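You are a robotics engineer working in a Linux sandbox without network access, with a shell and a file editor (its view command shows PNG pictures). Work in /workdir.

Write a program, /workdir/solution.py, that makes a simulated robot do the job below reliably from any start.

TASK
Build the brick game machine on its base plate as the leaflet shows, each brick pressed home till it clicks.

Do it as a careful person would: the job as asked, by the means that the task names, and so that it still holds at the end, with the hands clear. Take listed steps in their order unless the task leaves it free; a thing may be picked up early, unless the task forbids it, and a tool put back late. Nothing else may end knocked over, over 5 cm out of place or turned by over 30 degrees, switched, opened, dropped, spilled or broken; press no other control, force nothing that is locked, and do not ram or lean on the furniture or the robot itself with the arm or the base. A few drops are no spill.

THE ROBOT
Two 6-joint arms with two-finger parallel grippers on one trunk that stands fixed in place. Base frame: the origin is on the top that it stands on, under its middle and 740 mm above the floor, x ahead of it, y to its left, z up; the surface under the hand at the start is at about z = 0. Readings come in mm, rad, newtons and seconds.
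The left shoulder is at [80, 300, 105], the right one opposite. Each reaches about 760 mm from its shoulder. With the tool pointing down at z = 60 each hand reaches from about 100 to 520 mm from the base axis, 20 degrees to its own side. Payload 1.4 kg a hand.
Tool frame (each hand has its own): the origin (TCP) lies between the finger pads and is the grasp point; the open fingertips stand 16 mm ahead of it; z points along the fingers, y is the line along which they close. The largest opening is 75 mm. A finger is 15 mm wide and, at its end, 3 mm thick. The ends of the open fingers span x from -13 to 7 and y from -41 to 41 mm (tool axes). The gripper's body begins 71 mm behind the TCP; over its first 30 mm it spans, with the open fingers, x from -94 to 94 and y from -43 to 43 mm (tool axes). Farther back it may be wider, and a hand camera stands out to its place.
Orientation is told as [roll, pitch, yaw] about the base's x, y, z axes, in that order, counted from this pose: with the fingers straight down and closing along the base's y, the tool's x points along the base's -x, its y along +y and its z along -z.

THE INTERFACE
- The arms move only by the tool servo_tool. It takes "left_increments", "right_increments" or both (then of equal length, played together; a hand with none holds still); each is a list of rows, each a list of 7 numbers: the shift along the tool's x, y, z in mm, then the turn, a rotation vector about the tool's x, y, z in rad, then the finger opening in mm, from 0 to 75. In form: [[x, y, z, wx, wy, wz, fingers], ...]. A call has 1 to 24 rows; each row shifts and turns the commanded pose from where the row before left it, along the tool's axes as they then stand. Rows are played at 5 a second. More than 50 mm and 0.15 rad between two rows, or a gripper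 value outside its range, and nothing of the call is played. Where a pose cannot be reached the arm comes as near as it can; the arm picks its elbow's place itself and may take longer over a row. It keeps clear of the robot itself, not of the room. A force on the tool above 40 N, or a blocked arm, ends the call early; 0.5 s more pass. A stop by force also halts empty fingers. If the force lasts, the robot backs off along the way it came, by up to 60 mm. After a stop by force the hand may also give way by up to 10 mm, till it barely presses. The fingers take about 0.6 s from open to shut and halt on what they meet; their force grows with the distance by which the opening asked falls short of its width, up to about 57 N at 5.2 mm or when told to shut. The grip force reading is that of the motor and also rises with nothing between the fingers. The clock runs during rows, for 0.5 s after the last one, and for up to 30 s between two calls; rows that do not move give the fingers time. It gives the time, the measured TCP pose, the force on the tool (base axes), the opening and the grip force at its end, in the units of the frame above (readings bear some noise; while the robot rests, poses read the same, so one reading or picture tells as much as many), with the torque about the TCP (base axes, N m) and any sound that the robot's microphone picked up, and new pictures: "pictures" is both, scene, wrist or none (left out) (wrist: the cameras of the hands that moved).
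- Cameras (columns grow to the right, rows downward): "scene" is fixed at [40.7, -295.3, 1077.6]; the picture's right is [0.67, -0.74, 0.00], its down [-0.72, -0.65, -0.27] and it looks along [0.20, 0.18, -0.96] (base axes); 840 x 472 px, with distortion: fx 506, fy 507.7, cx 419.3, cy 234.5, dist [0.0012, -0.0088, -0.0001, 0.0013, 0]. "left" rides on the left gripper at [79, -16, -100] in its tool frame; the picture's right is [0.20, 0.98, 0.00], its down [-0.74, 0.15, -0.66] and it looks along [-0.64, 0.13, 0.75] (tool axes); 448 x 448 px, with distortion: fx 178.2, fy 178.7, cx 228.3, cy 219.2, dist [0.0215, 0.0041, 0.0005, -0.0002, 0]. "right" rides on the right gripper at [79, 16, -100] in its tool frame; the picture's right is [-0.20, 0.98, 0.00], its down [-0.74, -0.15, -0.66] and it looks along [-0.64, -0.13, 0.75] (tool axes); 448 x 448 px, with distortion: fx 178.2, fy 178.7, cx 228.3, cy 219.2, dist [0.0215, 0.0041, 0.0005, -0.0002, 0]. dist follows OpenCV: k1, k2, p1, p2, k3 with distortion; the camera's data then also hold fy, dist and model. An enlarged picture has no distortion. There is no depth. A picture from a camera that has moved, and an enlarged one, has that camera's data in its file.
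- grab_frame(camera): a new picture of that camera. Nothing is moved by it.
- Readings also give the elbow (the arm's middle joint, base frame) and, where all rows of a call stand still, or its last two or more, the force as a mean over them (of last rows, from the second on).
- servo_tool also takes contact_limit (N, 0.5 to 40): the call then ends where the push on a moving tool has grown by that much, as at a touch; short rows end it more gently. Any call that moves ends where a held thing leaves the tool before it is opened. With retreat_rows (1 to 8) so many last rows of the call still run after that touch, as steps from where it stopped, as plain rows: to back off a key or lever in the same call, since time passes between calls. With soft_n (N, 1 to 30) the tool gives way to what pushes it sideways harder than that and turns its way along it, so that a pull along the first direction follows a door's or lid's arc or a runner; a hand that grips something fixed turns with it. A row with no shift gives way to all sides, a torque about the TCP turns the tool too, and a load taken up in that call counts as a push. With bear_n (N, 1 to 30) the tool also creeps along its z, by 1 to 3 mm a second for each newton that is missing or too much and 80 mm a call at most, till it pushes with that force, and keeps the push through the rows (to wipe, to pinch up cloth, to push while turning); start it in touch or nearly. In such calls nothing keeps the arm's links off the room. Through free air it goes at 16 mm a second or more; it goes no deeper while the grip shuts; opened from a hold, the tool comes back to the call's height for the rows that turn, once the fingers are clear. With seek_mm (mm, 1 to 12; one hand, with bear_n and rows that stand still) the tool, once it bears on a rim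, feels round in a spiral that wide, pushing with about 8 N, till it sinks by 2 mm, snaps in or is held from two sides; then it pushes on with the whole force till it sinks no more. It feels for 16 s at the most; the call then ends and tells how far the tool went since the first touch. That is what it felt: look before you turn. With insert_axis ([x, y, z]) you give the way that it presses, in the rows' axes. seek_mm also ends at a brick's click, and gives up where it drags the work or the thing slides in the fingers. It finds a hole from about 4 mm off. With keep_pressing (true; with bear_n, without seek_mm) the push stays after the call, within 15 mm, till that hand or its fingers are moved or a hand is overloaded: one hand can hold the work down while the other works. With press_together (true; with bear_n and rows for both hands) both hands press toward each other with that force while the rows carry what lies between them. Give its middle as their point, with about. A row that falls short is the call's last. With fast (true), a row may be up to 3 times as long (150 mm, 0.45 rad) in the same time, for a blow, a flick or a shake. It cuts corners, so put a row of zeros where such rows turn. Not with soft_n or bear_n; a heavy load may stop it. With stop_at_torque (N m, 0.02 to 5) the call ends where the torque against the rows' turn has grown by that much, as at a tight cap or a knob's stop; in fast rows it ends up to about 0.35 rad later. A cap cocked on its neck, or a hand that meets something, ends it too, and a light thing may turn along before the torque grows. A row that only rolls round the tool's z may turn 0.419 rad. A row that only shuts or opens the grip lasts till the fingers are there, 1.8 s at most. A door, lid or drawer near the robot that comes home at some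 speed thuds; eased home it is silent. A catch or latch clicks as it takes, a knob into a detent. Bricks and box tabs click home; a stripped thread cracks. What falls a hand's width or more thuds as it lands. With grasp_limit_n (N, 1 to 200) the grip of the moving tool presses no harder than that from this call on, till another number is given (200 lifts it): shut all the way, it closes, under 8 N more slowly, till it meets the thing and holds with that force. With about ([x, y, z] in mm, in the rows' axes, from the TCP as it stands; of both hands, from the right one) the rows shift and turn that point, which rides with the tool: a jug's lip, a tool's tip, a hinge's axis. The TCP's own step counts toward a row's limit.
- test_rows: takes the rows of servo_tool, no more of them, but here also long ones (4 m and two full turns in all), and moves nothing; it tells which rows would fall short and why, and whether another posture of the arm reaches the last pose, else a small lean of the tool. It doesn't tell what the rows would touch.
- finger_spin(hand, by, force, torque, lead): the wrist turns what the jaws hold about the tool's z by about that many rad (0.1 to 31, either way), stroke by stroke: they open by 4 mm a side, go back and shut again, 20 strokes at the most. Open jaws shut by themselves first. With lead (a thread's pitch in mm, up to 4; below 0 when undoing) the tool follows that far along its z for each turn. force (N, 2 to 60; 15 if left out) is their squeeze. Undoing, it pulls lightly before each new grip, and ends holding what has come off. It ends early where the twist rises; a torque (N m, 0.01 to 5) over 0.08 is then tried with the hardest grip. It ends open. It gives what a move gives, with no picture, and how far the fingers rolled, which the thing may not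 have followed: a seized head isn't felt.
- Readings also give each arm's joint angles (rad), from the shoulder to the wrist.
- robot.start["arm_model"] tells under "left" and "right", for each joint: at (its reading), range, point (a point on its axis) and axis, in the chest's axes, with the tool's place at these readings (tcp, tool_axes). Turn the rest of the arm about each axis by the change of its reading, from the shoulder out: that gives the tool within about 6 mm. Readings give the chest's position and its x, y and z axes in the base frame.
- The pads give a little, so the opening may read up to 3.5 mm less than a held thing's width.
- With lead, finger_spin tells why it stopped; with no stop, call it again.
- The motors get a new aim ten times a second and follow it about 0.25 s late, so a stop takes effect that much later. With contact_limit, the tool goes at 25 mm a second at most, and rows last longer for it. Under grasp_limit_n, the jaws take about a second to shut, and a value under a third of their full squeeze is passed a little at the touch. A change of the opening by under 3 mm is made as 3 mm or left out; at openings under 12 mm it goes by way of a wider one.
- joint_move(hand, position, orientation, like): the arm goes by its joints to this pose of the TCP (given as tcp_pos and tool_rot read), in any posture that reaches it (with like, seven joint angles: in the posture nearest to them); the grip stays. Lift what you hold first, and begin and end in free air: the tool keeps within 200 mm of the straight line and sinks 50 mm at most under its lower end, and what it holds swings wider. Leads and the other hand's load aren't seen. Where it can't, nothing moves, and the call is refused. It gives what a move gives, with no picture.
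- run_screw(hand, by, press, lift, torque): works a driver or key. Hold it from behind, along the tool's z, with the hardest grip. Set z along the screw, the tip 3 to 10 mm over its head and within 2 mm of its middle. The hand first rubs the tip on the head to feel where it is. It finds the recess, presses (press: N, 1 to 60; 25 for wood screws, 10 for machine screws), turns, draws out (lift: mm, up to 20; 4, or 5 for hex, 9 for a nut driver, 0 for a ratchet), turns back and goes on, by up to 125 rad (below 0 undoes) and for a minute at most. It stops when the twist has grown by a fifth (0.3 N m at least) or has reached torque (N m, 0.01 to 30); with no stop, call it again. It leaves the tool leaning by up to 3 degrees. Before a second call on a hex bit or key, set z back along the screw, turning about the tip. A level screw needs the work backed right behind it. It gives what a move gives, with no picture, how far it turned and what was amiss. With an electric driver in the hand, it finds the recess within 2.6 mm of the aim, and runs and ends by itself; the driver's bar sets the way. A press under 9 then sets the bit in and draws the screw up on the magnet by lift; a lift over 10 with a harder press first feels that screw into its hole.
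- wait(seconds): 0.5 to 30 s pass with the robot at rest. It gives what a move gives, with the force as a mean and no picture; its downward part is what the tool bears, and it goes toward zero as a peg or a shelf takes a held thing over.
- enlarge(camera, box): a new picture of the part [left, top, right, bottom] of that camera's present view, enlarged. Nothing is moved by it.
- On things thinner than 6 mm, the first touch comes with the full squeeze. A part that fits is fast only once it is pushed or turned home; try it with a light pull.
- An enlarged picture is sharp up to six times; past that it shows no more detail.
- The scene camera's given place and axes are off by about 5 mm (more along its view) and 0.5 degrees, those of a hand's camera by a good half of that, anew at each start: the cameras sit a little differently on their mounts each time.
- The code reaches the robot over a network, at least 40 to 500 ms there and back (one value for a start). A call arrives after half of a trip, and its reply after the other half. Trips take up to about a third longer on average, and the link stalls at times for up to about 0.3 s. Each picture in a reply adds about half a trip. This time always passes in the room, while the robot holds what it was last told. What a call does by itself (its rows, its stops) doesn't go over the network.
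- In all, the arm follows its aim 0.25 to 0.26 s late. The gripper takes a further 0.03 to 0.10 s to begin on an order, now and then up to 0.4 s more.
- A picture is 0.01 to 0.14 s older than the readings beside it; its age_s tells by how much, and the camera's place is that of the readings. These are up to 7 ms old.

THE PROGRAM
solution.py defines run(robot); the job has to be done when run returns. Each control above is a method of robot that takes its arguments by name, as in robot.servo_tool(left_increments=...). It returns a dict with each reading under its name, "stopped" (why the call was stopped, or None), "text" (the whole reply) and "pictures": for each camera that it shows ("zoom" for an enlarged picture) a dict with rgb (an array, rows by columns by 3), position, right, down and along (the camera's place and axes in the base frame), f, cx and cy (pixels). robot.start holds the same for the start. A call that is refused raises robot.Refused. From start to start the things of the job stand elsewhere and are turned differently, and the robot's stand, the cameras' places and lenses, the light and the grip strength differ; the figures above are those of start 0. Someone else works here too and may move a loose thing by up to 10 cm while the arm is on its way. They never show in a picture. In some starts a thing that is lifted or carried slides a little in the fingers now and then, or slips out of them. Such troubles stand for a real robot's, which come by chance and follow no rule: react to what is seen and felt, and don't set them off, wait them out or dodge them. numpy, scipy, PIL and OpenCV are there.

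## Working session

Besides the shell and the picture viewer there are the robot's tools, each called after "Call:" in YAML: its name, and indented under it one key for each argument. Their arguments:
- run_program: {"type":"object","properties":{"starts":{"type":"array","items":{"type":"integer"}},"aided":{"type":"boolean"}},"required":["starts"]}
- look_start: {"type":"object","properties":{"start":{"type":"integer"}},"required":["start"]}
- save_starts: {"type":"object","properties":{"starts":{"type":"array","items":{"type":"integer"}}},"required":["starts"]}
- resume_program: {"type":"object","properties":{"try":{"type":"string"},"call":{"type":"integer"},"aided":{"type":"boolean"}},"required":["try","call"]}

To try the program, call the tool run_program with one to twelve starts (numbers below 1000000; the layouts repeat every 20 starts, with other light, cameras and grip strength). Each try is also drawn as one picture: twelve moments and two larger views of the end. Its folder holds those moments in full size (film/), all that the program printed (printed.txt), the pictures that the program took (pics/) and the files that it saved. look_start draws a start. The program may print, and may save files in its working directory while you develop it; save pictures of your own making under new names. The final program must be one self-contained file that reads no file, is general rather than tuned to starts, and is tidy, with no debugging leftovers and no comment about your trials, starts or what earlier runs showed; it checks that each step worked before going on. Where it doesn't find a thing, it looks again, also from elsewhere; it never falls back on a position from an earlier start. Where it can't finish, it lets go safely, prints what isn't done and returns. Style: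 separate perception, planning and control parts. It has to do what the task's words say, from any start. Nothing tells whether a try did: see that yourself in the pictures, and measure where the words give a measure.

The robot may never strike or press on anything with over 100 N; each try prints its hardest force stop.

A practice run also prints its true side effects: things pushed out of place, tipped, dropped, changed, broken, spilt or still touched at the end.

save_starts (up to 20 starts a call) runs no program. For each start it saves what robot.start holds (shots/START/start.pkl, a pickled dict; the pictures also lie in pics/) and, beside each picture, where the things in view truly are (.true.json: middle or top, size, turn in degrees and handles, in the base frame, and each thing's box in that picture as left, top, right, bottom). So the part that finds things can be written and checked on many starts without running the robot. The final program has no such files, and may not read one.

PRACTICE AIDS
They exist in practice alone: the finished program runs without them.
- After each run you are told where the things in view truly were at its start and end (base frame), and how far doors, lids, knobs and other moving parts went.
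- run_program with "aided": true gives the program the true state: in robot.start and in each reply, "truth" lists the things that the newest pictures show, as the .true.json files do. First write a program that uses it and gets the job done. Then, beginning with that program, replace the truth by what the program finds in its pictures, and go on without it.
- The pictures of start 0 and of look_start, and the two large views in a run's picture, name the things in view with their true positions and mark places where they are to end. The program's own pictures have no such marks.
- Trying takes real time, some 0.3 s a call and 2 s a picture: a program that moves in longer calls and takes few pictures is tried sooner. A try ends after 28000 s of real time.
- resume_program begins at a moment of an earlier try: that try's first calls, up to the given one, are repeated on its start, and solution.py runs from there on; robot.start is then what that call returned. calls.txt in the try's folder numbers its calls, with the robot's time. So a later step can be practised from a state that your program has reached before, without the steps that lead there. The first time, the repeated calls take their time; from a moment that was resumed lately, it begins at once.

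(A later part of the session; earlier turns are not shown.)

```bash
cd /workdir && cat src/55_grasps.py src/50_space.py
```

```text
# =============================================================================
# Planning: grasps, and the way of each piece from the table to its place
# =============================================================================

STANDOFF = 42.0
SET_DOWN_COST = 6.0
EASY_COST = 13.0
FINGER_CONE = np.concatenate([height * (0.3 * ring(8) + Z) for height in (0, 15, 30, 45)])


@dataclass(eq=False)
class Grasp:
    tool: np.ndarray  # in the piece's frame
    width: float
    facing: int       # the side of the piece that the camera is on
    pitch: float      # lean of the tool about the line along which the fingers close
    on_studs: bool = False
    skew: tuple = (0, 0, 0)  # the turn that the closing fingers will give the piece

    @property
    def across(self):
        """The piece's axis between the faces that are gripped."""
        return rot(self.skew).T @ self.tool[:3, 1]

    @property
    def opening(self):
        """For the approach. A grasp of the studs begins with the fingertips on the piece's top."""
        return self.width + 4 if self.on_studs else min(FULL_OPENING, self.width + 14 + 22 * norm(self.skew))

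    @property
    def release(self):
        return self.width + (2.5 if self.on_studs else 6)


def facings(kind):
    """Index, yaw and gripped width for each side that a piece can be taken from."""
    count = 16 if kind.form == "round" else 4
    for index in range(count):
        if index % 2 or kind.form != "slope":
            yield index, 2 * np.pi * index / count, 2 * kind.half[1 - index % 2]


def tip_corners(tool):
    return apply(tool, [(x, 0, TIP) for x in (FINGER_SECTIONS[0][1], 6.5)])


def engaged_studs(part):
    """The studs that the part is pressed onto, in its own frame."""
    studs = apply(inverse(part.frame), np.concatenate([apply(other.frame, other.kind.studs) for other in LEAFLET]))
    return studs[(np.abs(studs) < [*part.kind.half, 1]).all(1)]


@functools.cache
def building_grasps(part):
    """Grasps from above whose pads lie about over the middle of the studs that take the part."""
    kind, middle = part.kind, engaged_studs(part).mean(0)
    lopsided = norm(middle) > 1
    loads = [0.6 * middle, -0.6 * middle] if lopsided else [middle]
    depths = (2, 1.5) if kind.height == PLATE_HEIGHT else (4, 11) if lopsided else (5, 8.5)
    grasps = []
    for (facing, yaw, width), pitch, load in itertools.product(facings(kind), np.arange(-0.75, 0.5, 0.15), loads):
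        holds = [(width, *depths, False)]
        if len(kind.studs) == 2 and facing % 2 and abs(pitch) < 0.35:
            holds.append((PITCH + 2 * STUD_RADIUS, 1.5, kind.height + 0.6, True))
        for gripped, pad, lowest, on_studs in holds:
            tool = tool_pose(load, yaw, pitch)
            tool = tool @ shift([-0.5, -load @ tool[:3, 1], pad - TIP])
            tool[2, 3] += lowest - tip_corners(tool)[:, 2].min()
            grasps.append(Grasp(tool, gripped, facing, pitch, on_studs))
    return grasps


@functools.cache
def moving_grasps(kind):
    """Grasps from all around, with the fingertips short of the faces that the piece may lie on."""
    thin, is_round = kind.height == PLATE_HEIGHT, kind.form == "round"
    margins, past_middle = [1.5 if thin or is_round else 4, 0, 1 if thin else 6], 6 if is_round else 4
    grasps = []
    for (facing, yaw, width), pitch in itertools.product(facings(kind), np.radians(np.arange(-180, 180, 10))):
        tool = tool_pose(ORIGIN, 0, pitch) @ shift([-0.5, 0, past_middle - TIP])
        ahead = np.sign(tool[:3, 2]) * (np.abs(tool[:3, 2]) > 0.3)
        excess = (tip_corners(tool) * ahead).max(0) + margins - [kind.half[facing % 2], 0, kind.height / 2]
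        tool = shift(kind.centre) @ turn(Z * yaw) @ shift(-ahead * np.maximum(excess, 0)) @ tool
        grasps.append(Grasp(tool, width, facing, pitch))
    return grasps


def skewed(grasps, piece):
    """For a piece in a tight place: the narrow grasps, turned a little about the vertical."""
    middle = shift(piece.kind.centre)
    return [replace(grasp, tool=middle @ turn(skew) @ inverse(middle) @ grasp.tool, skew=skew)
            for grasp in grasps if grasp.width < 40 for skew in np.outer([-0.35, -0.18, 0.18, 0.35], piece.frame[2, :3])]


def away_from_neighbours(part, others):
    """The level way, in the model's axes, that leads from the part away from those beside it."""
    def blocked(way):
        points = apply(part.frame, part.kind.studs * (X + Y) + PLATE_HEIGHT / 4 * Z) + way * PITCH * 0.6
        return any((other.kind.solid.distance(apply(inverse(other.frame), points)) < 0).any() for other in others)

    return sum((-way for way in (X, Y, -X, -Y) if blocked(way)), ORIGIN)


def upright_edges(parts, level):
    """Points along the parts' upright edges, as far as these stand above a level."""
    corners = np.concatenate([apply(part.frame, part.kind.solid.corners) for part in parts])
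    points = (corners[:, None] - np.outer(np.arange(0, BRICK_HEIGHT, 2), Z)).reshape(-1, 3)
    return points[points[:, 2] > level + 1]


def filled(parts, points):
    """Whether one of the points lies in one of the parts."""
    return any((part.kind.solid.distance(apply(inverse(part.frame), points)) < 0.5).any() for part in parts)


def juts_out(part):
    """Whether there is air below the studs that take the part, so that a hard push would pry its bearer off."""
    foot = apply(part.frame, engaged_studs(part)[0])
    return not all(filled(LEAFLET, foot - depth * Z) for depth in np.arange(1, foot[2], PLATE_HEIGHT))


def rising_forces(part):
    """A light touch, then small steps from where the part's studs may go in up to what they can need."""
    count = len(engaged_studs(part))
    most = min(7 + 5 * count, 6 + 3.5 * count if juts_out(part) else HARDEST_PRESS)
    return [3.5, *np.arange(max(2 * count + 1, 5), most - 0.5, 1 + count / 2), most]


@dataclass(eq=False)
class PressingSpot:
    part: Part
    top: np.ndarray  # in the model's frame
    forces: np.ndarray


def spots_on(part, parts):
    """Where fingertips can press one of the parts home, its middle before its ends."""
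    studs = engaged_studs(part)
    if juts_out(part):
        groups, forces = studs[:, None], np.arange(3, 10, 1.5)
    else:
        groups = [studs] + [studs[studs[:, 0] * way > 0] for way in (-1, 1)]
        forces = np.arange(4, min(14 + 3.5 * len(studs), HARDEST_PRESS + 1), 5)
    on_studs = part.kind.studs.min(0) - 3.5 * (X + Y), part.kind.studs.max(0) + 3.5 * (X + Y)
    tops = [apply(part.frame, np.clip(group.mean(0), *on_studs) + STUD_HEIGHT * Z) for group in groups]
    return [PressingSpot(part, top, forces) for top in tops if not filled(parts, top + FINGER_CONE)]


def spots_on_bearer(part, parts):
    foot = apply(part.frame, engaged_studs(part)) - Z
    return [spot for other in parts if filled([other], foot) for spot in spots_on(other, parts)]


def spots_for_loose_part(parts):
    """The newest part's first. Jutting parts come last, and only while their bearer can be pressed as well."""
    return [spot for part in sorted(parts[:0:-1], key=juts_out) if not juts_out(part) or spots_on_bearer(part, parts)
            for spot in spots_on(part, parts)]


def free_places(arms, world, without=None):
    """Level places with room around them: one that both arms reach, and one before each arm."""
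    things = [thing for thing in world.things if thing is not without]
    places = np.concatenate([table_cells(side, 0, 380) for side in HANDS.values()])
    places[:, 2] = world.board.height(places)
    places = places[(np.abs(world.board.inside(places)) > 52) & (world.board.depths(places)[:, 2] > 0)]
    room = Blocks([each for thing in things for each in thing.blocks] + stand_blocks(arms)).distances(places)
    merit = np.minimum(room, 85) + 0.4 * np.minimum(norm(places - world.model.frame[:3, 3]), 190) - 1000 * (room < 45)
    strain = [0.3 * np.maximum(np.abs(norm(places - arm.chain.base) - 340) - 60, 0) for arm in arms]
    return places[sorted({(merit - each).argmax() for each in (np.max(strain, 0), *strain)})]


def spots_at(places, rests):
    return [shift(place + rest.height * Z) @ turn(Z * angle) @ rest.frame
            for rest in rests for place in places for angle in np.arange(12) * np.pi / 6]


def spots_as_held(arms, world, arm):
    """Where the piece in this arm's hand could be laid, the least change of posture first."""
    def change(spot):
        q = arm.calibration.solve(spot @ inverse(arm.held.frame))
        return np.inf if q is None else norm(q - arm.q) + 3 * (1 - spot[2, 2])

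    return sorted(spots_at(free_places(arms, world), arm.held.shape.all_rests), key=change)


@dataclass
class Move:
    """Take a piece, then build it in or, if a spot is given, set it down there."""
    cost: float
    piece: Thing
    arm: object
    grasp: Grasp
    spot: np.ndarray = None


def cheapest_first(moves):
    return sorted((move for move in moves if move.cost < np.inf), key=lambda move: move.cost)


def least_cost(moves):
    return min((move.cost for move in moves), default=np.inf)


class Planner:
    """Plans for one part of the leaflet in the world as it now stands. Moves like those tried before cost more."""

    def __init__(self, arms, world, part, tried=()):
        self.arms, self.world, self.part, self.kind, self.tried = arms, world, part, part.kind, tried
        self.exact = {arm: Space(arm, arms, world, world.things) for arm in arms}
        self.open_side = away_from_neighbours(part, world.model.shape.parts)
        self.edges = upright_edges(world.model.shape.parts, part.frame[2, 3])
        self.building_cost = functools.cache(self._building_cost)

    def seat(self, arm, grasp, held=None):
        """Cost and pose of the best of the equal ways to seat a piece. One that is held already gets more leeway."""
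        lenient, tool_in_piece = (1, inverse(held.frame)) if held else (0, grasp.tool)
        slack = LEAST_SLACK - 0.03 * lenient
        space, load = self.exact[arm], engaged_studs(self.part).mean(0)
        best = np.inf, None
        for target in equal_poses(self.kind, self.part.frame):
            tool, to_tool = self.world.model.frame @ target @ tool_in_piece, inverse(target @ tool_in_piece)
            point, edges = apply(to_tool @ self.part.frame, load), apply(to_tool, self.edges)
            off_load = abs((apply(tool, point) - apply(tool, (TIP - 4) * Z)) @ np.cross(Z, tool[:3, 1]))
            q = space.posture(tool, slack)
            if off_load > 6.5 or q is None or space.posture(shift(30 * Z) @ tool, slack) is None:
                continue
            # The pads give, so the shut fingers would come down on a neighbour that is flush with the gripped faces.
            edge_gap = finger_edge_gap(edges[np.abs(np.abs(edges[:, 1]) - grasp.width / 2) < 2]) + 1.5 * lenient
            aim, gap = pressing_aim(arm.chain, q, point, HARDEST_PRESS), space.clearance(q, grasp.release)
            if arm.chain.slack(aim) > slack - 0.04 and gap > -0.9 * lenient and edge_gap > 0.8:
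                strain = (norm(arm.chain.jacobian(q, point)[2, 3:]) / 60) ** 2 + off_load / 4 + 0.15 / arm.chain.slack(q)
                to_eye = to_tool[:3, :3].T @ unit(arm.calibration.mount[:3, 3] - point)
                poor_view = 30 * max(0, 0.55 - to_eye[2]) + 5 * max(0, -to_eye @ self.open_side)
                cramped = 2 / (1 + gap) + 4 / (1 + edge_gap)
                best = min(best, (strain + poor_view + cramped, target), key=lambda option: option[0])
        return best

    def _building_cost(self, arm, grasp):
        return self.seat(arm, grasp)[0] + 3 * grasp.on_studs + (grasp.width > 40)

    def _handicap(self, arm, grasp, frame):
        likeness = [(0.4 + 0.6 * np.exp(-(wrap(move.grasp.pitch - grasp.pitch) / 0.3) ** 2))
                    * (1 if norm(move.piece.frame[:3, 3] - frame[:3, 3]) < 30 else 0.6)
                    for move in self.tried if move.arm is arm and move.grasp.facing == grasp.facing]
        return sum(likeness) ** 2

    def _hold_cost(self, space, frame, grasp):
        tool, opening = frame @ grasp.tool, grasp.opening
        lean, roll = 1 + tool[2, 2], abs(tool[2, 1])
        if lean > 0.5 or roll > (0.2 if self.kind.form == "round" else 0.47):
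            return np.inf
        if grasp.on_studs and (frame[2, 2] < 0.995 or not space.arm.chain.swings_steeply(frame[:3, 3])):
            return np.inf
        q, above = space.posture(tool), space.posture(shift(STANDOFF * Z) @ tool)
        if q is None or above is None or space.room_clearance(q, opening) < -3:
            return np.inf
        gap = space.room_clearance(space.arm.calibration.solve(shift(3 * Z) @ tool), opening)
        own_gap = min(space.own_clearance(q, opening), space.own_clearance(above, opening))
        if gap < 0.5 or own_gap < -5 or space.room_clearance(above, opening) < 3:
            return np.inf
        awkward = 4 * lean + roll * (30 if self.kind.height == PLATE_HEIGHT else 8) + 8 * norm(grasp.skew)
        cramped = 6 / (1 + gap) + max(0, 25 - own_gap) / 2.5 + 0.1 / space.arm.chain.slack(q)
        return awkward + cramped + self._handicap(space.arm, grasp, frame)

    def _holds(self, spaces, frame, grasps):
        """The cost of each arm and grasp that can take a piece lying at this pose."""
        costs = {(space.arm, grasp): self._hold_cost(space, frame, grasp) for space in spaces for grasp in grasps}
        return {hold: cost for hold, cost in costs.items() if cost < np.inf}

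    def _direct(self, spaces, piece):
        holds = self._holds(spaces, piece.frame, building_grasps(self.part))
        return [Move(cost + self.building_cost(*hold), piece, *hold) for hold, cost in holds.items()]

    def _by_way_of_table(self, spaces, piece):
        """The first moves of series that set the piece down once, twice or three times before it is built in."""
        def first_moves(holds, goals):
            for (arm, grasp), cost in holds.items():
                options = [(to_go + there_cost + 20 * wrap(grasp.pitch - other.pitch) ** 2, spot)
                           for to_go, spot, there in goals for (other_arm, other), there_cost in there.items()
                           if arm is other_arm and grasp.facing == other.facing and abs(wrap(grasp.pitch - other.pitch)) < 0.36]
                to_go, spot = min(options, key=lambda option: option[0], default=(np.inf, None))
                yield Move(cost + SET_DOWN_COST + to_go, piece, arm, grasp, spot)

        places, grasps = free_places(self.arms, self.world, piece), moving_grasps(self.kind)
        start = self._holds(spaces, piece.frame, grasps + skewed(grasps, piece))
        goals = [(least_cost(self._direct(spaces, Thing(piece.shape, spot))), spot)
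                 for spot in spots_at(places, piece.shape.rests[:1])]
        goals = [(cost, spot, self._holds(spaces, spot, grasps)) for cost, spot in goals if cost < np.inf]
        yield list(first_moves(start, goals))
        if start:
            stops = [(spot, self._holds(spaces, spot, grasps)) for spot in spots_at(places, piece.shape.all_rests)]
< truncated lines 294-312 >
...r equal ones, in which the parts are easiest to seat."""
    def effort(frame):
        total = 0
        for count, part in enumerate(LEAFLET[1:], 1):
            planner = Planner(arms, World(world.board, Thing(model_shape(LEAFLET[:count]), frame)), part)
            grasps = [grasp for grasp in building_grasps(part) if grasp.facing < 4 and -0.7 < grasp.pitch < 0.2]
            costs = [min(planner.building_cost(arm, grasp) for grasp in grasps) for arm in arms]
            total += min(*costs, 100) + 0.3 * min(max(costs), 10)
        return total - 8 * frame[0, 1]

    return min(equal_poses(BASE_PLATE, world.model.frame), key=effort)


# =============================================================================
# Planning: free space, routes and viewpoints
# =============================================================================

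PARKED = np.array([0, -0.55, 1.55, 1.4, np.pi / 2, 0])
DRAWN_BACK = np.array([-0.25, 1.6, 1.4, np.pi / 2])
HIGHEST_PIECE = 40.0
LEAST_WIDTH = 430.0
LEAST_SLACK = 0.07
HARDEST_PRESS = 34.0
NO_LOAD = np.zeros((0, 3))
SURVEY_BOXES = [(left, 0, left + 216, 216) for left in (0, 116, 232)]


def pressing_aim(chain, q, point, force):
    """The joint aims that make a point of the tool press straight down."""
    return q - chain.jacobian(q, point)[2] * force / JOINT_STIFFNESS


def table_cells(side, near, far):
    """Places in front of the robot that lie between near and far to one side."""
    cells = np.array([(x, side * y, 10.0) for x in range(50, 560, 20) for y in np.arange(near, far, 20)]).reshape(-1, 3)
    feet = (cells[:, 0] < 125) & (np.abs(np.abs(cells[:, 1]) - 300) < 115)
    return cells[~feet & (norm(cells) > 85)]


@functools.cache
def hand_balls(opening, side):
    """Balls (x, y, z, radius) in the tool frame that cover fingers, gripper, camera and wrist."""
    levels, backs, thicknesses = np.array(FINGER_SECTIONS)[::-1].T
    balls = []
    for z in (16, 13, 9, 4, -2, -9, -18, -29, -42, -52):
        back, thickness = np.interp(z, levels, backs), np.interp(z, levels, thicknesses)
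        balls += [(x, way * (opening / 2 + y), z, (TIP - z) / 20)
                  for x in np.linspace(back, 6.5, 3 if z > 0 else 6) for y in (0, thickness) for way in (-1, 1)]
    balls += [(x, y, z, 12) for x in (-86, -58, -30, -2) for y in (-36, -12, 12, 36) for z in (-70, -95)]
    balls += [(-44, 0, z, radius) for z, radius in ((-125, 36), (-166, 46), (-205, 46))]
    balls += [(85, -16 * side, -107, 19), (55, -12 * side, -120, 12), (25, -8 * side, -130, 14)]
    return np.array(balls, float)


def finger_edge_gap(points):
    """How far the nearest of some points of the tool frame lies outside of the fingers' outline, seen from the side."""
    levels, backs, _ = np.array(FINGER_SECTIONS)[::-1].T
    x, _, z = points.T
    return np.max([x - 7.5, np.minimum(np.interp(z, levels, backs), -7.5) - x, z - TIP], 0).min(initial=np.inf)


def link_balls(chain, q):
    """Balls that cover elbow and forearm; the forearm's tube starts beside the elbow's axis."""
    (_, shoulder, elbow, wrist, *_), axes, _ = chain.skeleton(q)
    corner = wrist - rot(-axes[1] * chain.crook) @ (wrist - elbow) * np.cos(chain.crook)
    return np.c_[[(shoulder + 2 * elbow) / 3, elbow, *np.linspace(corner, wrist, 5)], [42, 55, 48, 38, 38, 38, 50]]


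def link_block(start, end, across, radius):
    along = unit(end - start)
    return block(pose(np.c_[np.cross(across, along), across, along], start),
                 [-radius, -radius, 0], [radius, radius, norm(end - start)])


def arm_blocks(chain, q):
    """Upper arm, forearm and hand."""
    points, axes, tool = chain.skeleton(q)
    return [link_block(points[1], points[2], axes[1], 40), link_block(points[2], points[3], axes[1], 40),
            block(tool, [-100, -70, -260], [105, 70, 20])]


def stand_blocks(arms):
    """The camera pole and the arms' feet, amply."""
    blocks = [block(pose(), [-52, -52, 0], [52, 52, 45]), block(pose(), [-150, -40, 0], [35, 40, 900])]
    for arm in arms:
        foot = shift(arm.chain.base * (X + Y))
        blocks += [block(foot, [-38, -102, 0], [38, 102, 10]), block(foot, [-38, -38, 0], [38, 38, 60]),
                   block(foot, [-52, -52, 60], [56, 52, 140])]
    return blocks


def stand_gaps(chain, points):
    """How far the points lie outside of the margin that the robot keeps from its feet, shoulders and pole."""
    def beyond(*excesses):
        return np.sqrt(sum(np.maximum(excess, 0) ** 2 for excess in excesses))

    x, y, z = points.T
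    ahead, aside = np.abs(x - chain.base[0]), np.abs(np.abs(y) - abs(chain.base[1]))
    return np.min([beyond(ahead - 37, aside - 101, z - 10) - 7, beyond(ahead - 5, aside - 77, np.abs(z - 43)) - 35,
                   beyond(np.hypot(x, y) - 40, z - 30) - 17, beyond(x + 0.1 * z, np.abs(y)) - 30,
                   beyond(x, np.abs(y) - 200, z - 90) - 20], 0)


def upper_arm_gaps(shoulder, elbow, points):
    along = np.clip((points - shoulder) @ (elbow - shoulder) / norm(elbow - shoulder) ** 2, 0, 1)
    return norm(points - shoulder - np.outer(along, elbow - shoulder)) - np.interp(along, [0, 0.5], [37, 24])


def room_blocks(world):
    """Table, board, and bounds that keep the hands off the leaflet and the walls."""
    far, board = 2000, world.board
    if board is None:
        blocks = [block(pose(), [-far] * 3, [far, far, HIGHEST_PIECE])]
        foot, half_width, right, left = shift(480 * X), far, LEAST_WIDTH, LEAST_WIDTH
    else:
        blocks = [block(pose(), [-far] * 3, [far, far, 0]), block(board.frame, [*-BOARD_HALF, -far], [*BOARD_HALF, BOARD_HEIGHT])]
        foot, half_width = board.frame @ shift((BOARD_HALF[0] + 30) * X), 235
        right, left = (max(board.extent(side) + 140, LEAST_WIDTH) for side in (-1, 1))
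    leaflet = block(foot @ turn(0.25 * Y), [0, -half_width, 0], [far, half_width, far])
    return blocks + [leaflet, block(foot, [130, -far, 0], [far] * 3),
                     block(pose(), [-far, left, 0], [far] * 3), block(pose(), [-far] * 3, [far, -right, far])]


class Blocks:
    """Boxes, stacked for quick measuring."""

    def __init__(self, blocks):
        frames = np.array([frame for frame, _ in blocks])
        self.axes, self.halves = frames[:, :3, :3], np.array([half for _, half in blocks])[:, None]
        self.middles = frames[:, None, :3, 3] @ self.axes

    def distances(self, points):
        beyond = np.abs(points @ self.axes - self.middles) - self.halves
        outside = np.maximum(beyond, 0)
        deepest = np.maximum(np.maximum(beyond[..., 0], beyond[..., 1]), beyond[..., 2])
        return (np.sqrt(np.einsum("bni,bni->bn", outside, outside)) + np.minimum(deepest, 0)).min(0)

    def clearance(self, frame, balls):
        return (self.distances(apply(frame, balls[:, :3])) - balls[:, 3]).min()


class Space:
    """The room that one arm has among the given things, which are widened by a margin."""

    def __init__(self, arm, arms, world, things, margin=0.0):
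        self.arm = arm
        blocks = room_blocks(world) + [each for thing in things for each in thing.blocks]
        blocks = [(frame, half + margin * (1 - np.abs(frame[2, :3]))) for frame, half in blocks]
        self.room = Blocks(blocks)
        self.other_arm = Blocks([each for other in arms if other is not arm for each in arm_blocks(other.chain, PARKED)])

    def posture(self, tool, slack=LEAST_SLACK):
        q = self.arm.calibration.solve(tool)
        return q if self.arm.chain.slack(q) >= slack else None

    def clearance(self, q, opening, load=NO_LOAD):
        return min(self.room_clearance(q, opening, load), self.own_clearance(q, opening))

    def room_clearance(self, q, opening, load=NO_LOAD):
        """The least gap between the surroundings and the arm with the points of its load."""
        balls = np.r_[hand_balls(round(opening), self.arm.side), np.c_[load, np.zeros(len(load))]]
        return min(self.room.clearance(self.arm.calibration.tool(q), balls),
                   self.room.clearance(pose(), link_balls(self.arm.chain, q)))

    def own_clearance(self, q, opening):
        """Roughly how much hand and forearm have to spare before the robot stops them short of itself."""
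        chain, hand = self.arm.chain, hand_balls(round(opening), self.arm.side)
        (_, shoulder, elbow, *_), _, tool = chain.skeleton(q)
        points, radii = np.split(np.r_[np.c_[apply(tool, hand[:, :3]), hand[:, 3]], link_balls(chain, q)[2:]], [3], 1)
        gaps = np.minimum(stand_gaps(chain, points), self.other_arm.distances(points)) - radii[:, 0]
        return min(gaps.min(), (upper_arm_gaps(shoulder, elbow, points[:len(hand)]) - hand[:, 3]).min())

    def route(self, start, goal, opening, load=NO_LOAD):
        """Postures that lead from start to goal, over things or drawn back where need be."""
        def detours(q):
            lifted = [q + lift * np.array([0, -1, 0.3, 0, 0, 0]) for lift in (0.12, 0.3)]
            drawn_back = np.r_[q[0], DRAWN_BACK, q[5]]
            return [[], lifted[:1], lifted[1:], [drawn_back], [lifted[0], drawn_back]]

        def travel(path):
            return np.r_[0, np.cumsum(norm(np.diff(path, axis=0) * [350, 350, 300, 220, 170, 100]))]

        def shortfall(path):
            marks = travel(path)
            for gone in np.arange(8, marks[-1], 16):
                q = np.array([np.interp(gone, marks, column) for column in path.T])
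                wanted = min(22, first + 0.15 * gone, last + 0.15 * (marks[-1] - gone)) - 2
                yield wanted - self.clearance(q, opening, load)

        first, last = (self.clearance(q, opening, load) for q in (start, goal))
        paths = [np.array([start, *out, *back[::-1], goal]) for out in detours(start) for back in detours(goal)]
        for path in sorted(paths, key=lambda path: travel(path)[-1]):
            if all(missing <= 0 for missing in shortfall(path)):
                return list(path[1:])
        return list(min(paths, key=lambda path: sum(max(missing, 0) for missing in shortfall(path)))[1:])

    def viewpoints(self, centre, distance, asides=(0, 0.55, -0.55)):
        """Postures that show a point in the free half of the hand's picture, the steepest view first."""
        mount = self.arm.calibration.mount
        bearing = np.arctan2(*(centre - self.arm.chain.base)[1::-1])
        tools = [tool_pose(ORIGIN, bearing, lean, sway) @ turn(Z * roll) for lean in np.arange(-1.0, 0.45, 0.2)
                 for sway in np.arange(-0.6, 0.65, 0.2) for roll in np.arange(-2.4, 2.5, 0.6)]
        for aside in asides:
            sight = mount[:3, :3] @ unit(np.array([aside, -0.52, 1]))
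            for tool in sorted(tools, key=lambda tool: tool[2, :3] @ sight):
                tool[:3, 3] = centre - tool[:3, :3] @ (mount[:3, 3] + distance * sight)
                q = self.posture(tool) if tool[2, :3] @ sight < -0.5 else None
                if q is not None and q[1] > -0.7 and q[2] < 2.5 and self.clearance(q, FULL_OPENING) > 20:
                    yield q

    def cover(self, cells, variant=0):
        """Few postures, each with a box of the hand's picture, that together show the cells from above."""
        arm, lens, random = self.arm, Picture(self.arm.lens, pose()), np.random.default_rng(variant)
        room = Solid(box([-58, -58, 0], [58, 58, 140])).moved(shift(arm.chain.base * (X + Y)))
        fingers = [solid.moved(inverse(arm.calibration.mount)) for solid in finger_solids(FULL_OPENING, 2)]
        shots = []
        for q in random.uniform([-1.3, -0.7, 1.0, 1.2, 0.8, -1.9], [1.7, 0.4, 2.1, 1.45, 2.35, 1.9], (1800, 6)):
            if arm.chain.forward(q)[2, 3] < 110 or self.clearance(q, FULL_OPENING) < 20:
                continue
            camera = arm.calibration.tool(q) @ arm.calibration.mount
            seen, eye = apply(inverse(camera), cells), camera[:3, 3]
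            good = (norm(seen) < 450) & (eye[2] > 0.72 * norm(seen)) & ~room.blocks(cells, eye, 0)
            for finger in fingers:
                good &= ~finger.blocks(seen, ORIGIN, 12)
            pixels, margin = lens.project(seen), 36 * lens.f / np.maximum(seen[:, 2:], 1)
            shots += [(q, area, good & ((pixels - margin > area[:2]) & (pixels + margin < area[2:])).all(1))
                      for area in SURVEY_BOXES]
        shown, chosen = np.array([shot[2] for shot in shots]), []
        while shown.sum(1).max() > 1:
            best = shown.sum(1).argmax()
            chosen.append(shots[best][:2])
            shown = shown[:, ~shown[best]]
        return sorted(chosen, key=lambda shot: (shot[0][5] > 0, shot[0][0] * np.sign(shot[0][5])))

    def diverse_viewpoints(self, centre, count, distances):
        """Views of a point from postures that differ as much as they can, the steepest view first."""
        options = []
        for distance in distances:
            if len(options) < 5 * count:
                options += itertools.islice(self.viewpoints(centre, distance, (-0.2, 0.2)), 50 * count)
        options, chosen = np.array(options), options[:1]
        while len(chosen) < min(count, len(options)):
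            chosen.append(options[norm((options[:, None] - chosen) * [2, 2, 2, 2, 2, 1]).min(1).argmax()])
        return chosen

    def release_pose(self, held, opening, spots):
        """The tool's pose that lays the held piece on the first spot it can, tipped as little as need be."""
        for spot, tip in itertools.product(spots, sorted(np.arange(-0.4, 0.41, 0.1), key=abs)):
            tool = spot @ inverse(held.frame) @ shift(held.centre) @ turn(tip * Y) @ shift(-held.centre)
            tool[2, 3] += apply(spot, held.shape.extremes)[:, 2].min() - apply(tool, held.extremes)[:, 2].min()
            q = self.posture(tool, 0.05)
            if q is not None and self.posture(shift(30 * Z) @ tool, 0.05) is not None and self.clearance(q, opening) > -2:
                return tool
        return None

    def fingertip_pose(self, point, along):
        """The tool's pose to press down on a point of a row of studs with the shut fingers, or None."""
        options = []
        for yaw, pitch, roll in itertools.product(np.arange(4) * np.pi / 2, np.arange(-0.8, 0.65, 0.2), (0, -0.4, 0.4)):
            tool = tool_pose(ORIGIN, along + yaw, pitch, roll)
            tip = np.array([np.clip(-30 * pitch, FINGER_SECTIONS[0][1], 6.5), 0, TIP])
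            tool[:3, 3] = point - apply(tool, tip)
            q, above = self.posture(tool), self.posture(shift(20 * Z) @ tool)
            if q is None or above is None or self.arm.chain.slack(pressing_aim(self.arm.chain, q, tip, HARDEST_PRESS)) < 0.03:
                continue
            if self.clearance(self.arm.calibration.solve(shift(4 * Z) @ tool), 0) > 2:
                options.append((norm(self.arm.chain.jacobian(q, tip)[2, 3:]) + 60 * (yaw % np.pi > 1) + 50 * abs(pitch), tool))
        return min(options, key=lambda option: option[0], default=(0, None))[1]
```

```bash
cd /workdir && cat src/75_seating.py src/80_job.py
```

```text
# =============================================================================
# Control: pressing a piece home
# =============================================================================

class Seating:
    """Brings the held piece over its studs by sight, sets it on them and presses till it clicks."""

    PLAY = 0.5  # between neighbouring pieces
    NUDGES = 11
    TRIES = 12

    def __init__(self, station, arm, part, target):
        self.station, self.arm, self.part, self.target = station, arm, part, target
        self.model = station.world.model
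        self.studs = apply(inverse(target) @ part.frame, engaged_studs(part))
        self.open_side = away_from_neighbours(part, self.model.shape.parts)
        self.away = np.round(self.open_side @ target[:3, :2])
        self.ranging = Ranging(arm.calibration.mount[:3, 3])
        self.miss = None     # the twist from the seat to the piece, as last seen
        self.found = None    # where the seat was before the piece came near
        self.level = np.inf  # the seat's height while the model stands on the board
        self.sunk = 0.0      # how far the last push took the piece down
        self.clings = False  # whether the model has risen with the piece
        self.touches = False  # whether the piece was last seen on the model
        self.drifts = []     # how far each landing ended from where it was foreseen
        self.hover = 3.2     # how high over the studs the piece is lined up
        self.heard = len(arm.sounds)

    @property
    def tolerance(self):
        reach, is_round = self.part.kind.half[0], self.part.kind.form == "round"
        return tolerances(0.4, 0.7 * self.hover, 0.45 / max(reach, 25), 0.1 if is_round else 0.3 / reach)

    @property
    def seat(self):
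        return self.model.frame @ self.target

    def observe(self, widely=False):
        """Measures model and piece in one picture. Down on its studs, the piece may be hidden by its neighbours."""
        arm, kind, reach = self.arm, self.part.kind, 100 if widely else 22
        near_seat = apply(self.target, box([*-kind.half - reach, -reach], [*kind.half + reach, 0]))
        near_seat = apply(self.model.frame, np.clip(near_seat, self.model.shape.extremes.min(0), self.model.shape.extremes.max(0)))
        picture = arm.look(np.r_[arm.load.extremes, near_seat], 14 if widely else 4).picture()
        seen = refit_model(picture, self.model, self.target[:3, 3], widely, [arm.load])
        if seen.score < GOOD_FIT and not widely:
            return self.observe(True)
        if seen.score < GOOD_FIT:
            raise ModelMoved("the model is not where it was")
        self.model.frame, self.model.score = seen.frame, seen.score
        self.miss = twist_between(self.seat, arm.load.frame)
        if measure_hold(arm, picture, [self.model]):
            arm.held.frame = self.ranging.steadied(arm.held)
            self.miss = twist_between(self.seat, arm.load.frame)
        elif self.miss[2] > STUD_HEIGHT + 1:
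            raise Setback(f"the {kind.name} sits askew in the fingers")
        self.clings |= self.seat[2, 3] > self.level + 2.5 and self.miss[2] < STUD_HEIGHT

    def over_studs(self):
        return norm(self.miss[:2]) < 3 and self.miss[2] > -2.5 and norm(self.miss[3:5]) < 0.15

    def astray(self):
        return self.miss is None or self.miss[2] > 15

    def clicked(self):
        return self.arm.sounds[self.heard:][-1:] == ["click"]

    def engaged(self):
        deep = self.miss[2] < 1.3 or self.sunk > 0.9 and self.miss[2] < STUD_HEIGHT - 1
        return self.over_studs() and (deep or self.clings)

    def approach(self):
        """Comes down a little away from the pieces that stand beside the seat."""
        arm, aside = self.arm, 5.0 * self.open_side

        def waiting(height):
            return self.model.frame @ shift(aside + height * Z) @ self.target

        if self.miss is not None:
            arm.rise(12)
        self.station.travel(arm, arm.posture(waiting(30) @ inverse(arm.held.frame)))
        self.observe(True)
        if self.found is None:
            self.found = self.seat[:2, 3]
        if aside.any() or norm(self.miss[:2]) > 10:
            arm.align(arm.held.frame, waiting(30), tolerances(2, 5, 0.03, 0.03))
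        arm.slide(waiting(13) @ inverse(arm.held.frame))
        arm.align(arm.held.frame, waiting(STUD_HEIGHT), tolerances(2, 5, 0.03, 0.03), 13 - STUD_HEIGHT, 3)
        arm.swing(arm.held.frame[:3, 3], waiting(STUD_HEIGHT + self.hover + 0.5)[2, 3])

    def arc(self):
        """The twist, in the seat's axes, by which the piece moves for each mm that the shoulder raises it."""
        shoulder = self.arm.chain.jacobian(self.arm.q, self.arm.held.frame[:3, 3])[:, 1]
        return (shoulder.reshape(2, 3) @ self.seat[:3, :3]).ravel() / shoulder[2]

    def landing(self, offset):
        """The pose on the studs' tops. It leans back, as the shoulder will tip the piece while it goes down."""
        return twisted(self.seat, np.r_[offset, STUD_HEIGHT, 0.6 * STUD_HEIGHT * self.arc()[3:]])

    def clear_of_neighbours(self, offset):
        """The nearest offset above which the piece can wait on the shoulder's arc without pushing a neighbour."""
        waiting = offset + (self.miss[2] - STUD_HEIGHT) * self.arc()[:2]
        return offset + self.away * np.maximum(-self.away * waiting - self.PLAY, 0)

    def land(self, offset):
        """Nudges the piece over its studs and lowers it onto them, unless it is caught high above them."""
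        arm, offset = self.arm, offset - np.sum(self.drifts, 0) / (len(self.drifts) + 0.7)
        for nudges, leniency in enumerate(np.geomspace(1, 2.5, self.NUDGES + 1)):
            self.observe()
            self.touches = self.miss[2] < STUD_HEIGHT
            if self.astray() and nudges > 1:
                return
            if norm(self.seat[:2, 3] - self.found) > 15:
                raise Setback(f"the {self.part.kind.name} pushes the model along")
            self.level, aim = min(self.level, self.seat[2, 3] + 0.5), self.clear_of_neighbours(offset)
            error, effect = arm.misalignment(arm.held.frame, self.landing(aim), self.tolerance, self.hover)
            as_before = self.drifts and not nudges
            if within_tolerance(error, leniency) and not as_before or self.engaged() or nudges == self.NUDGES:
                break
            arm.nudge(error, effect)
        foreseen, self.touches = aim - (error * self.tolerance)[:2] @ self.seat[:2, :2], True
        self.lower()
        arm.ease()
        self.observe()
        self.drifts.append(np.clip(self.miss[:2] - foreseen, -1.5, 1.5))

    def lower(self):
        touch = min(self.seat[2, 3], self.level + 1) + min(self.miss[2], STUD_HEIGHT)
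        self.arm.swing(self.arm.held.frame[:3, 3], touch - 1.2, gently=juts_out(self.part))

    def lift_off(self):
        """Raises the piece for another landing, only a little if the shoulder's arc leads into a neighbour."""
        self.hover = max(1.5, self.PLAY / max(self.PLAY / self.hover, *(-self.away * self.arc()[:2])))
        self.arm.swing_up(self.hover + 0.5)

    def enough(self, patience):
        """The force at which to give up on a piece that does not sink. One below the studs' tops gets more of it."""
        height, jutting = self.miss[2], juts_out(self.part)
        if jutting and height > STUD_HEIGHT - 0.3:
            return 3 + 0.7 * patience
        patience += 4 * (0.8 < height < STUD_HEIGHT - 0.9)
        return 2.5 + 2.4 * len(self.studs) + patience * (0.5 if jutting else 2)

    def push(self, patience):
        """Presses harder step by step, to one step past the click or until the piece sinks no more or not at all."""
        arm, heard, touch = self.arm, len(self.arm.sounds), None
        for force in rising_forces(self.part):
            before, clicked = self.miss[2], "click" in arm.sounds[heard:]
            arm.press(apply(arm.held.frame, self.studs.mean(0)), force)
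            strained = norm(arm.force) > 33
            arm.ease()
            self.observe()
            touch = self.miss[2] if touch is None else touch
            self.sunk = touch - self.miss[2]
            stalled = before - self.miss[2] < 0.15 and (self.sunk < 0.4 or self.miss[2] < 0.8) and force >= self.enough(patience)
            if clicked or stalled or strained or "pop" in arm.sounds[heard:] or not self.over_studs():
                return

    def feel_distance(self):
        """A piece that did not go on rests on the studs' tops, which tells how far from the camera it is."""
        arm, lowest = self.arm, apply(twisted(pose(), self.miss), self.studs)[:, 2].min()
        arm.held.frame = self.ranging.felt_higher(arm.held, 0.9 * np.clip(STUD_HEIGHT - lowest, -2, 2), arm.tool[2, :3])
        self.miss = twist_between(self.seat, arm.load.frame)

    def caught(self):
        """Whether the piece is on its studs in spite of a setback, so that lifting it would lift the model."""
        if self.clicked() or not self.touches:
            return self.touches
        self.arm.relax()
        self.arm.swing_up(6)
        self.observe(True)
        if self.engaged():
            self.lower()
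        return self.engaged()

    def let_go(self):
        arm, space = self.arm, self.station.space(self.arm)
        openings = [min(arm.grasp.width + play, FULL_OPENING) for play in (16, 12, 9, 6)]
        arm.held, self.model.shape = None, self.model.shape.plus(self.part)
        arm.relax()
        arm.grip(next((opening for opening in openings if space.clearance(arm.q, opening) > 1), openings[-1]))
        arm.swing_up(7)
        arm.rise(23)

    def put_on(self):
        arm, failures = self.arm, []
        for _ in range(self.TRIES):
            if self.astray():
                self.approach()
            self.sunk, self.heard, offset = 0.0, len(arm.sounds), likeliest_offset(failures)
            self.land(offset)
            if self.engaged() or norm(self.miss[:2] - offset) < 1.2 and not self.astray():
                self.push(len(failures))
                if self.engaged() or self.clicked() and self.miss[2] < STUD_HEIGHT / 2:
                    return
                if not self.over_studs():
                    raise ModelMoved("the model gave way")
                if "pop" in arm.sounds[self.heard:]:
                    raise Setback("a part of the model has come loose")
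                self.feel_distance()
                failures.append(self.miss[:2])
                arm.relax()
            self.lift_off()
        raise Setback(f"the {self.part.kind.name} does not go onto its studs")

    def run(self):
        """Leaves the piece on its studs with the hand above it."""
        try:
            self.put_on()
        except Setback:
            if not (self.arm.has_load and self.caught()):
                raise
        self.let_go()


def press_with_fingertips(station, spot):
    """Presses on a spot with the shut fingers, harder step by step up to a sound, and once more unless it juts out."""
    model = station.world.model
    options = [(arm, station.space(arm).fingertip_pose(apply(model.frame, spot.top), heading(model.frame @ spot.part.frame)))
               for arm in station.working_arm_first()]
    arm, tool = next(((arm, tool) for arm, tool in options if tool is not None), (None, None))
    if arm is None:
        return
    tool, tip = inverse(model.frame) @ tool, shift(apply(inverse(tool) @ model.frame, spot.top))
    station.travel(arm, arm.posture(model.frame @ shift(20 * Z) @ tool), 30)
    seen = refit_model(arm.look(model.extremes).picture(), model, spot.top, True)
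    if seen.score < GOOD_FIT:
        raise ModelMoved("the model is not where it was")
    model.frame = seen.frame
    arm.grip(0)
    arm.slide(model.frame @ shift(8 * Z) @ tool)
    arm.align(tip, model.frame @ tool @ tip, tolerances(1.0, 2.5, 0.06, 0.06), 4.0)
    heard = len(arm.sounds)
    arm.swing(tip[:3, 3], apply(model.frame, spot.top)[2] - 0.8)
    for force in spot.forces:
        sounded = arm.sounds[heard:]
        arm.press(tip[:3, 3], force)
        if sounded or juts_out(spot.part) and arm.sounds[heard:] or norm(arm.force) > HARDEST_PRESS:
            break
    arm.relax()
    arm.swing(tip[:3, 3], apply(model.frame, spot.top)[2] + 5)
    arm.rise(18)


# =============================================================================
# The job
# =============================================================================

class Job:
    """Works through the leaflet, part by part."""

    TRIES = 24

    def __init__(self, robot):
        self.station = Station(robot)
        self.arms, self.world = self.station.arms, self.station.world
        self.troubles = Setback, robot.Refused
        self.loose = 0         # parts that have yet to click
        self.silent = 0        # how many of them were pressed in vain
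        self.newest = None     # the part that was put on last, until it is made fast
        self.unsettled = False  # whether something was heard to pop or fall

    @property
    def built(self):
        return self.world.model.shape.parts if self.world.model else ()

    @property
    def missing(self):
        return [part for part in LEAFLET[1:] if part not in self.built]

    def persist(self, step, *arguments):
        """Repeats a step until it tells that it is done, tidying up after each setback."""
        for _ in range(self.TRIES):
            try:
                if step(*arguments):
                    return
            except self.troubles as trouble:
                print(f"Setback: {trouble}")
                self.recover(isinstance(trouble, ModelMoved))
        raise Setback("too many tries have failed")

    def recover(self, model_moved=False):
        """Gets the hands empty and into free air."""
        for _ in range(3):
            try:
                for arm in self.station.working_arm_first():
                    self.free_hand(arm)
                self.station.last_driven = None
                if model_moved:
                    self.station.find_model()
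                    self.station.inspect_model()
                return
            except self.troubles as trouble:
                print(f"Setback: {trouble}")

    def free_hand(self, arm):
        if arm.held and arm.opening > 5:
            arm.relax()
            arm.rise(30)
            set_down(self.station, arm, spots_as_held(self.arms, self.world, arm))
            return
        lost, arm.held = arm.held, None
        if self.station.space(arm).room_clearance(arm.q, arm.opening) < 12:
            arm.relax()
            arm.grip(min(arm.opening + 5, FULL_OPENING))
            arm.rise(30)
        if lost:
            self.station.look_around(np.r_[apply(arm.tool, lost.centre)[:2], BOARD_HEIGHT], lost.kind)

    def prepare(self):
        self.station.survey()
        self.world.model.frame = best_heading(self.arms, self.world)
        return True

    def advance(self, tried):
        """Moves a piece on its way to the next place of the model; tells whether it is there."""
        self.secure()
        part = self.missing[0]
        self.world.settle()
        moves = itertools.islice(Planner(self.arms, self.world, part, tried).moves(), 60)
        move = next(filter(self.station.can_take, moves), None)
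        if move is None:
            self.station.search_table(part.kind)
            return False
        arm = move.arm
        tried.append(move)
        pick_up(self.station, move)
        if move.spot is not None:
            set_down(self.station, arm, [move.spot, *spots_as_held(self.arms, self.world, arm)])
            return False
        _, target = Planner(self.arms, self.world, part).seat(arm, move.grasp, arm.held)
        if target is None:
            raise Setback(f"the {part.kind.name} cannot be seated as it is held")
        try:
            Seating(self.station, arm, part, target).run()
        except self.troubles:
            if part in self.missing:
                raise
            self.recover()
        self.newest = part
        return True

    def listen(self):
        """Counts in the sounds since the last time. A part that comes loose pops once for each that bears it."""
        sounds = self.station.sounds
        pops = [sound for sound, _ in itertools.groupby(sounds)].count("pop")
        self.loose = max(self.loose + pops - sounds.count("click"), int(sounds[-1:] == ["pop"]))
        self.unsettled |= any(sound != "click" for sound in sounds)
        sounds.clear()

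    def press_home(self, spots, owed):
        """Presses on one spot after the other as long as more than so many clicks are owed."""
        while spots and self.loose > owed:
            spot = spots.pop(0)
            press_with_fingertips(self.station, spot)
            self.listen()
            self.steady_bearer(spot.part)
        return True

    def steady_bearer(self, part):
        """Each push on a jutting part levers on its bearer, which is therefore pressed down again."""
        if juts_out(part):
            self.persist(self.press_home, spots_on_bearer(part, self.built)[:1], -1)

    def make_fast(self, part):
        """Gets the click that a new part owes."""
        clicked = "click" in self.station.sounds
        self.loose += 1
        self.listen()
        self.steady_bearer(part)
        if not clicked:
            self.persist(self.press_home, spots_on(part, self.built), self.loose - 1)

    def secure(self):
        """Presses home what has come loose, and inspects the model if there is doubt about it."""
        for _ in range(3):
            self.listen()
            self.persist(self.press_home, spots_for_loose_part(self.built), self.silent)
            if self.loose > self.silent or self.unsettled:
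                self.persist(self.inspect)
            self.silent = self.loose
            if not self.station.sounds:
                return

    def inspect(self):
        count = len(self.missing)
        self.station.inspect_model()
        self.loose, self.unsettled = max(0, self.loose + count - len(self.missing)), False
        return True

    def build(self):
        self.persist(self.prepare)
        for _ in range(2 * len(LEAFLET)):
            self.persist(self.advance, [])
            self.make_fast(self.newest)
            print(f"Step {self.newest.step}: the {self.newest.kind.name} is on")
            self.unsettled |= not self.missing
            self.secure()
            if not self.missing:
                return

    def finish(self):
        self.recover()
        for arm in self.arms:
            self.station.park(arm)

    def report(self):
        if self.loose:
            print(f"Not confirmed: {self.loose} of the parts gave no click, even when pressed again")
        for part in self.missing:
            print(f"Not done: the {part.kind.name} of step {part.step} is not built in")


def run(robot):
    job = Job(robot)
    for stage in (job.build, job.finish):
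        try:
            stage()
        except Exception as trouble:
            print(f"Giving up: {trouble}")
    job.report()
```

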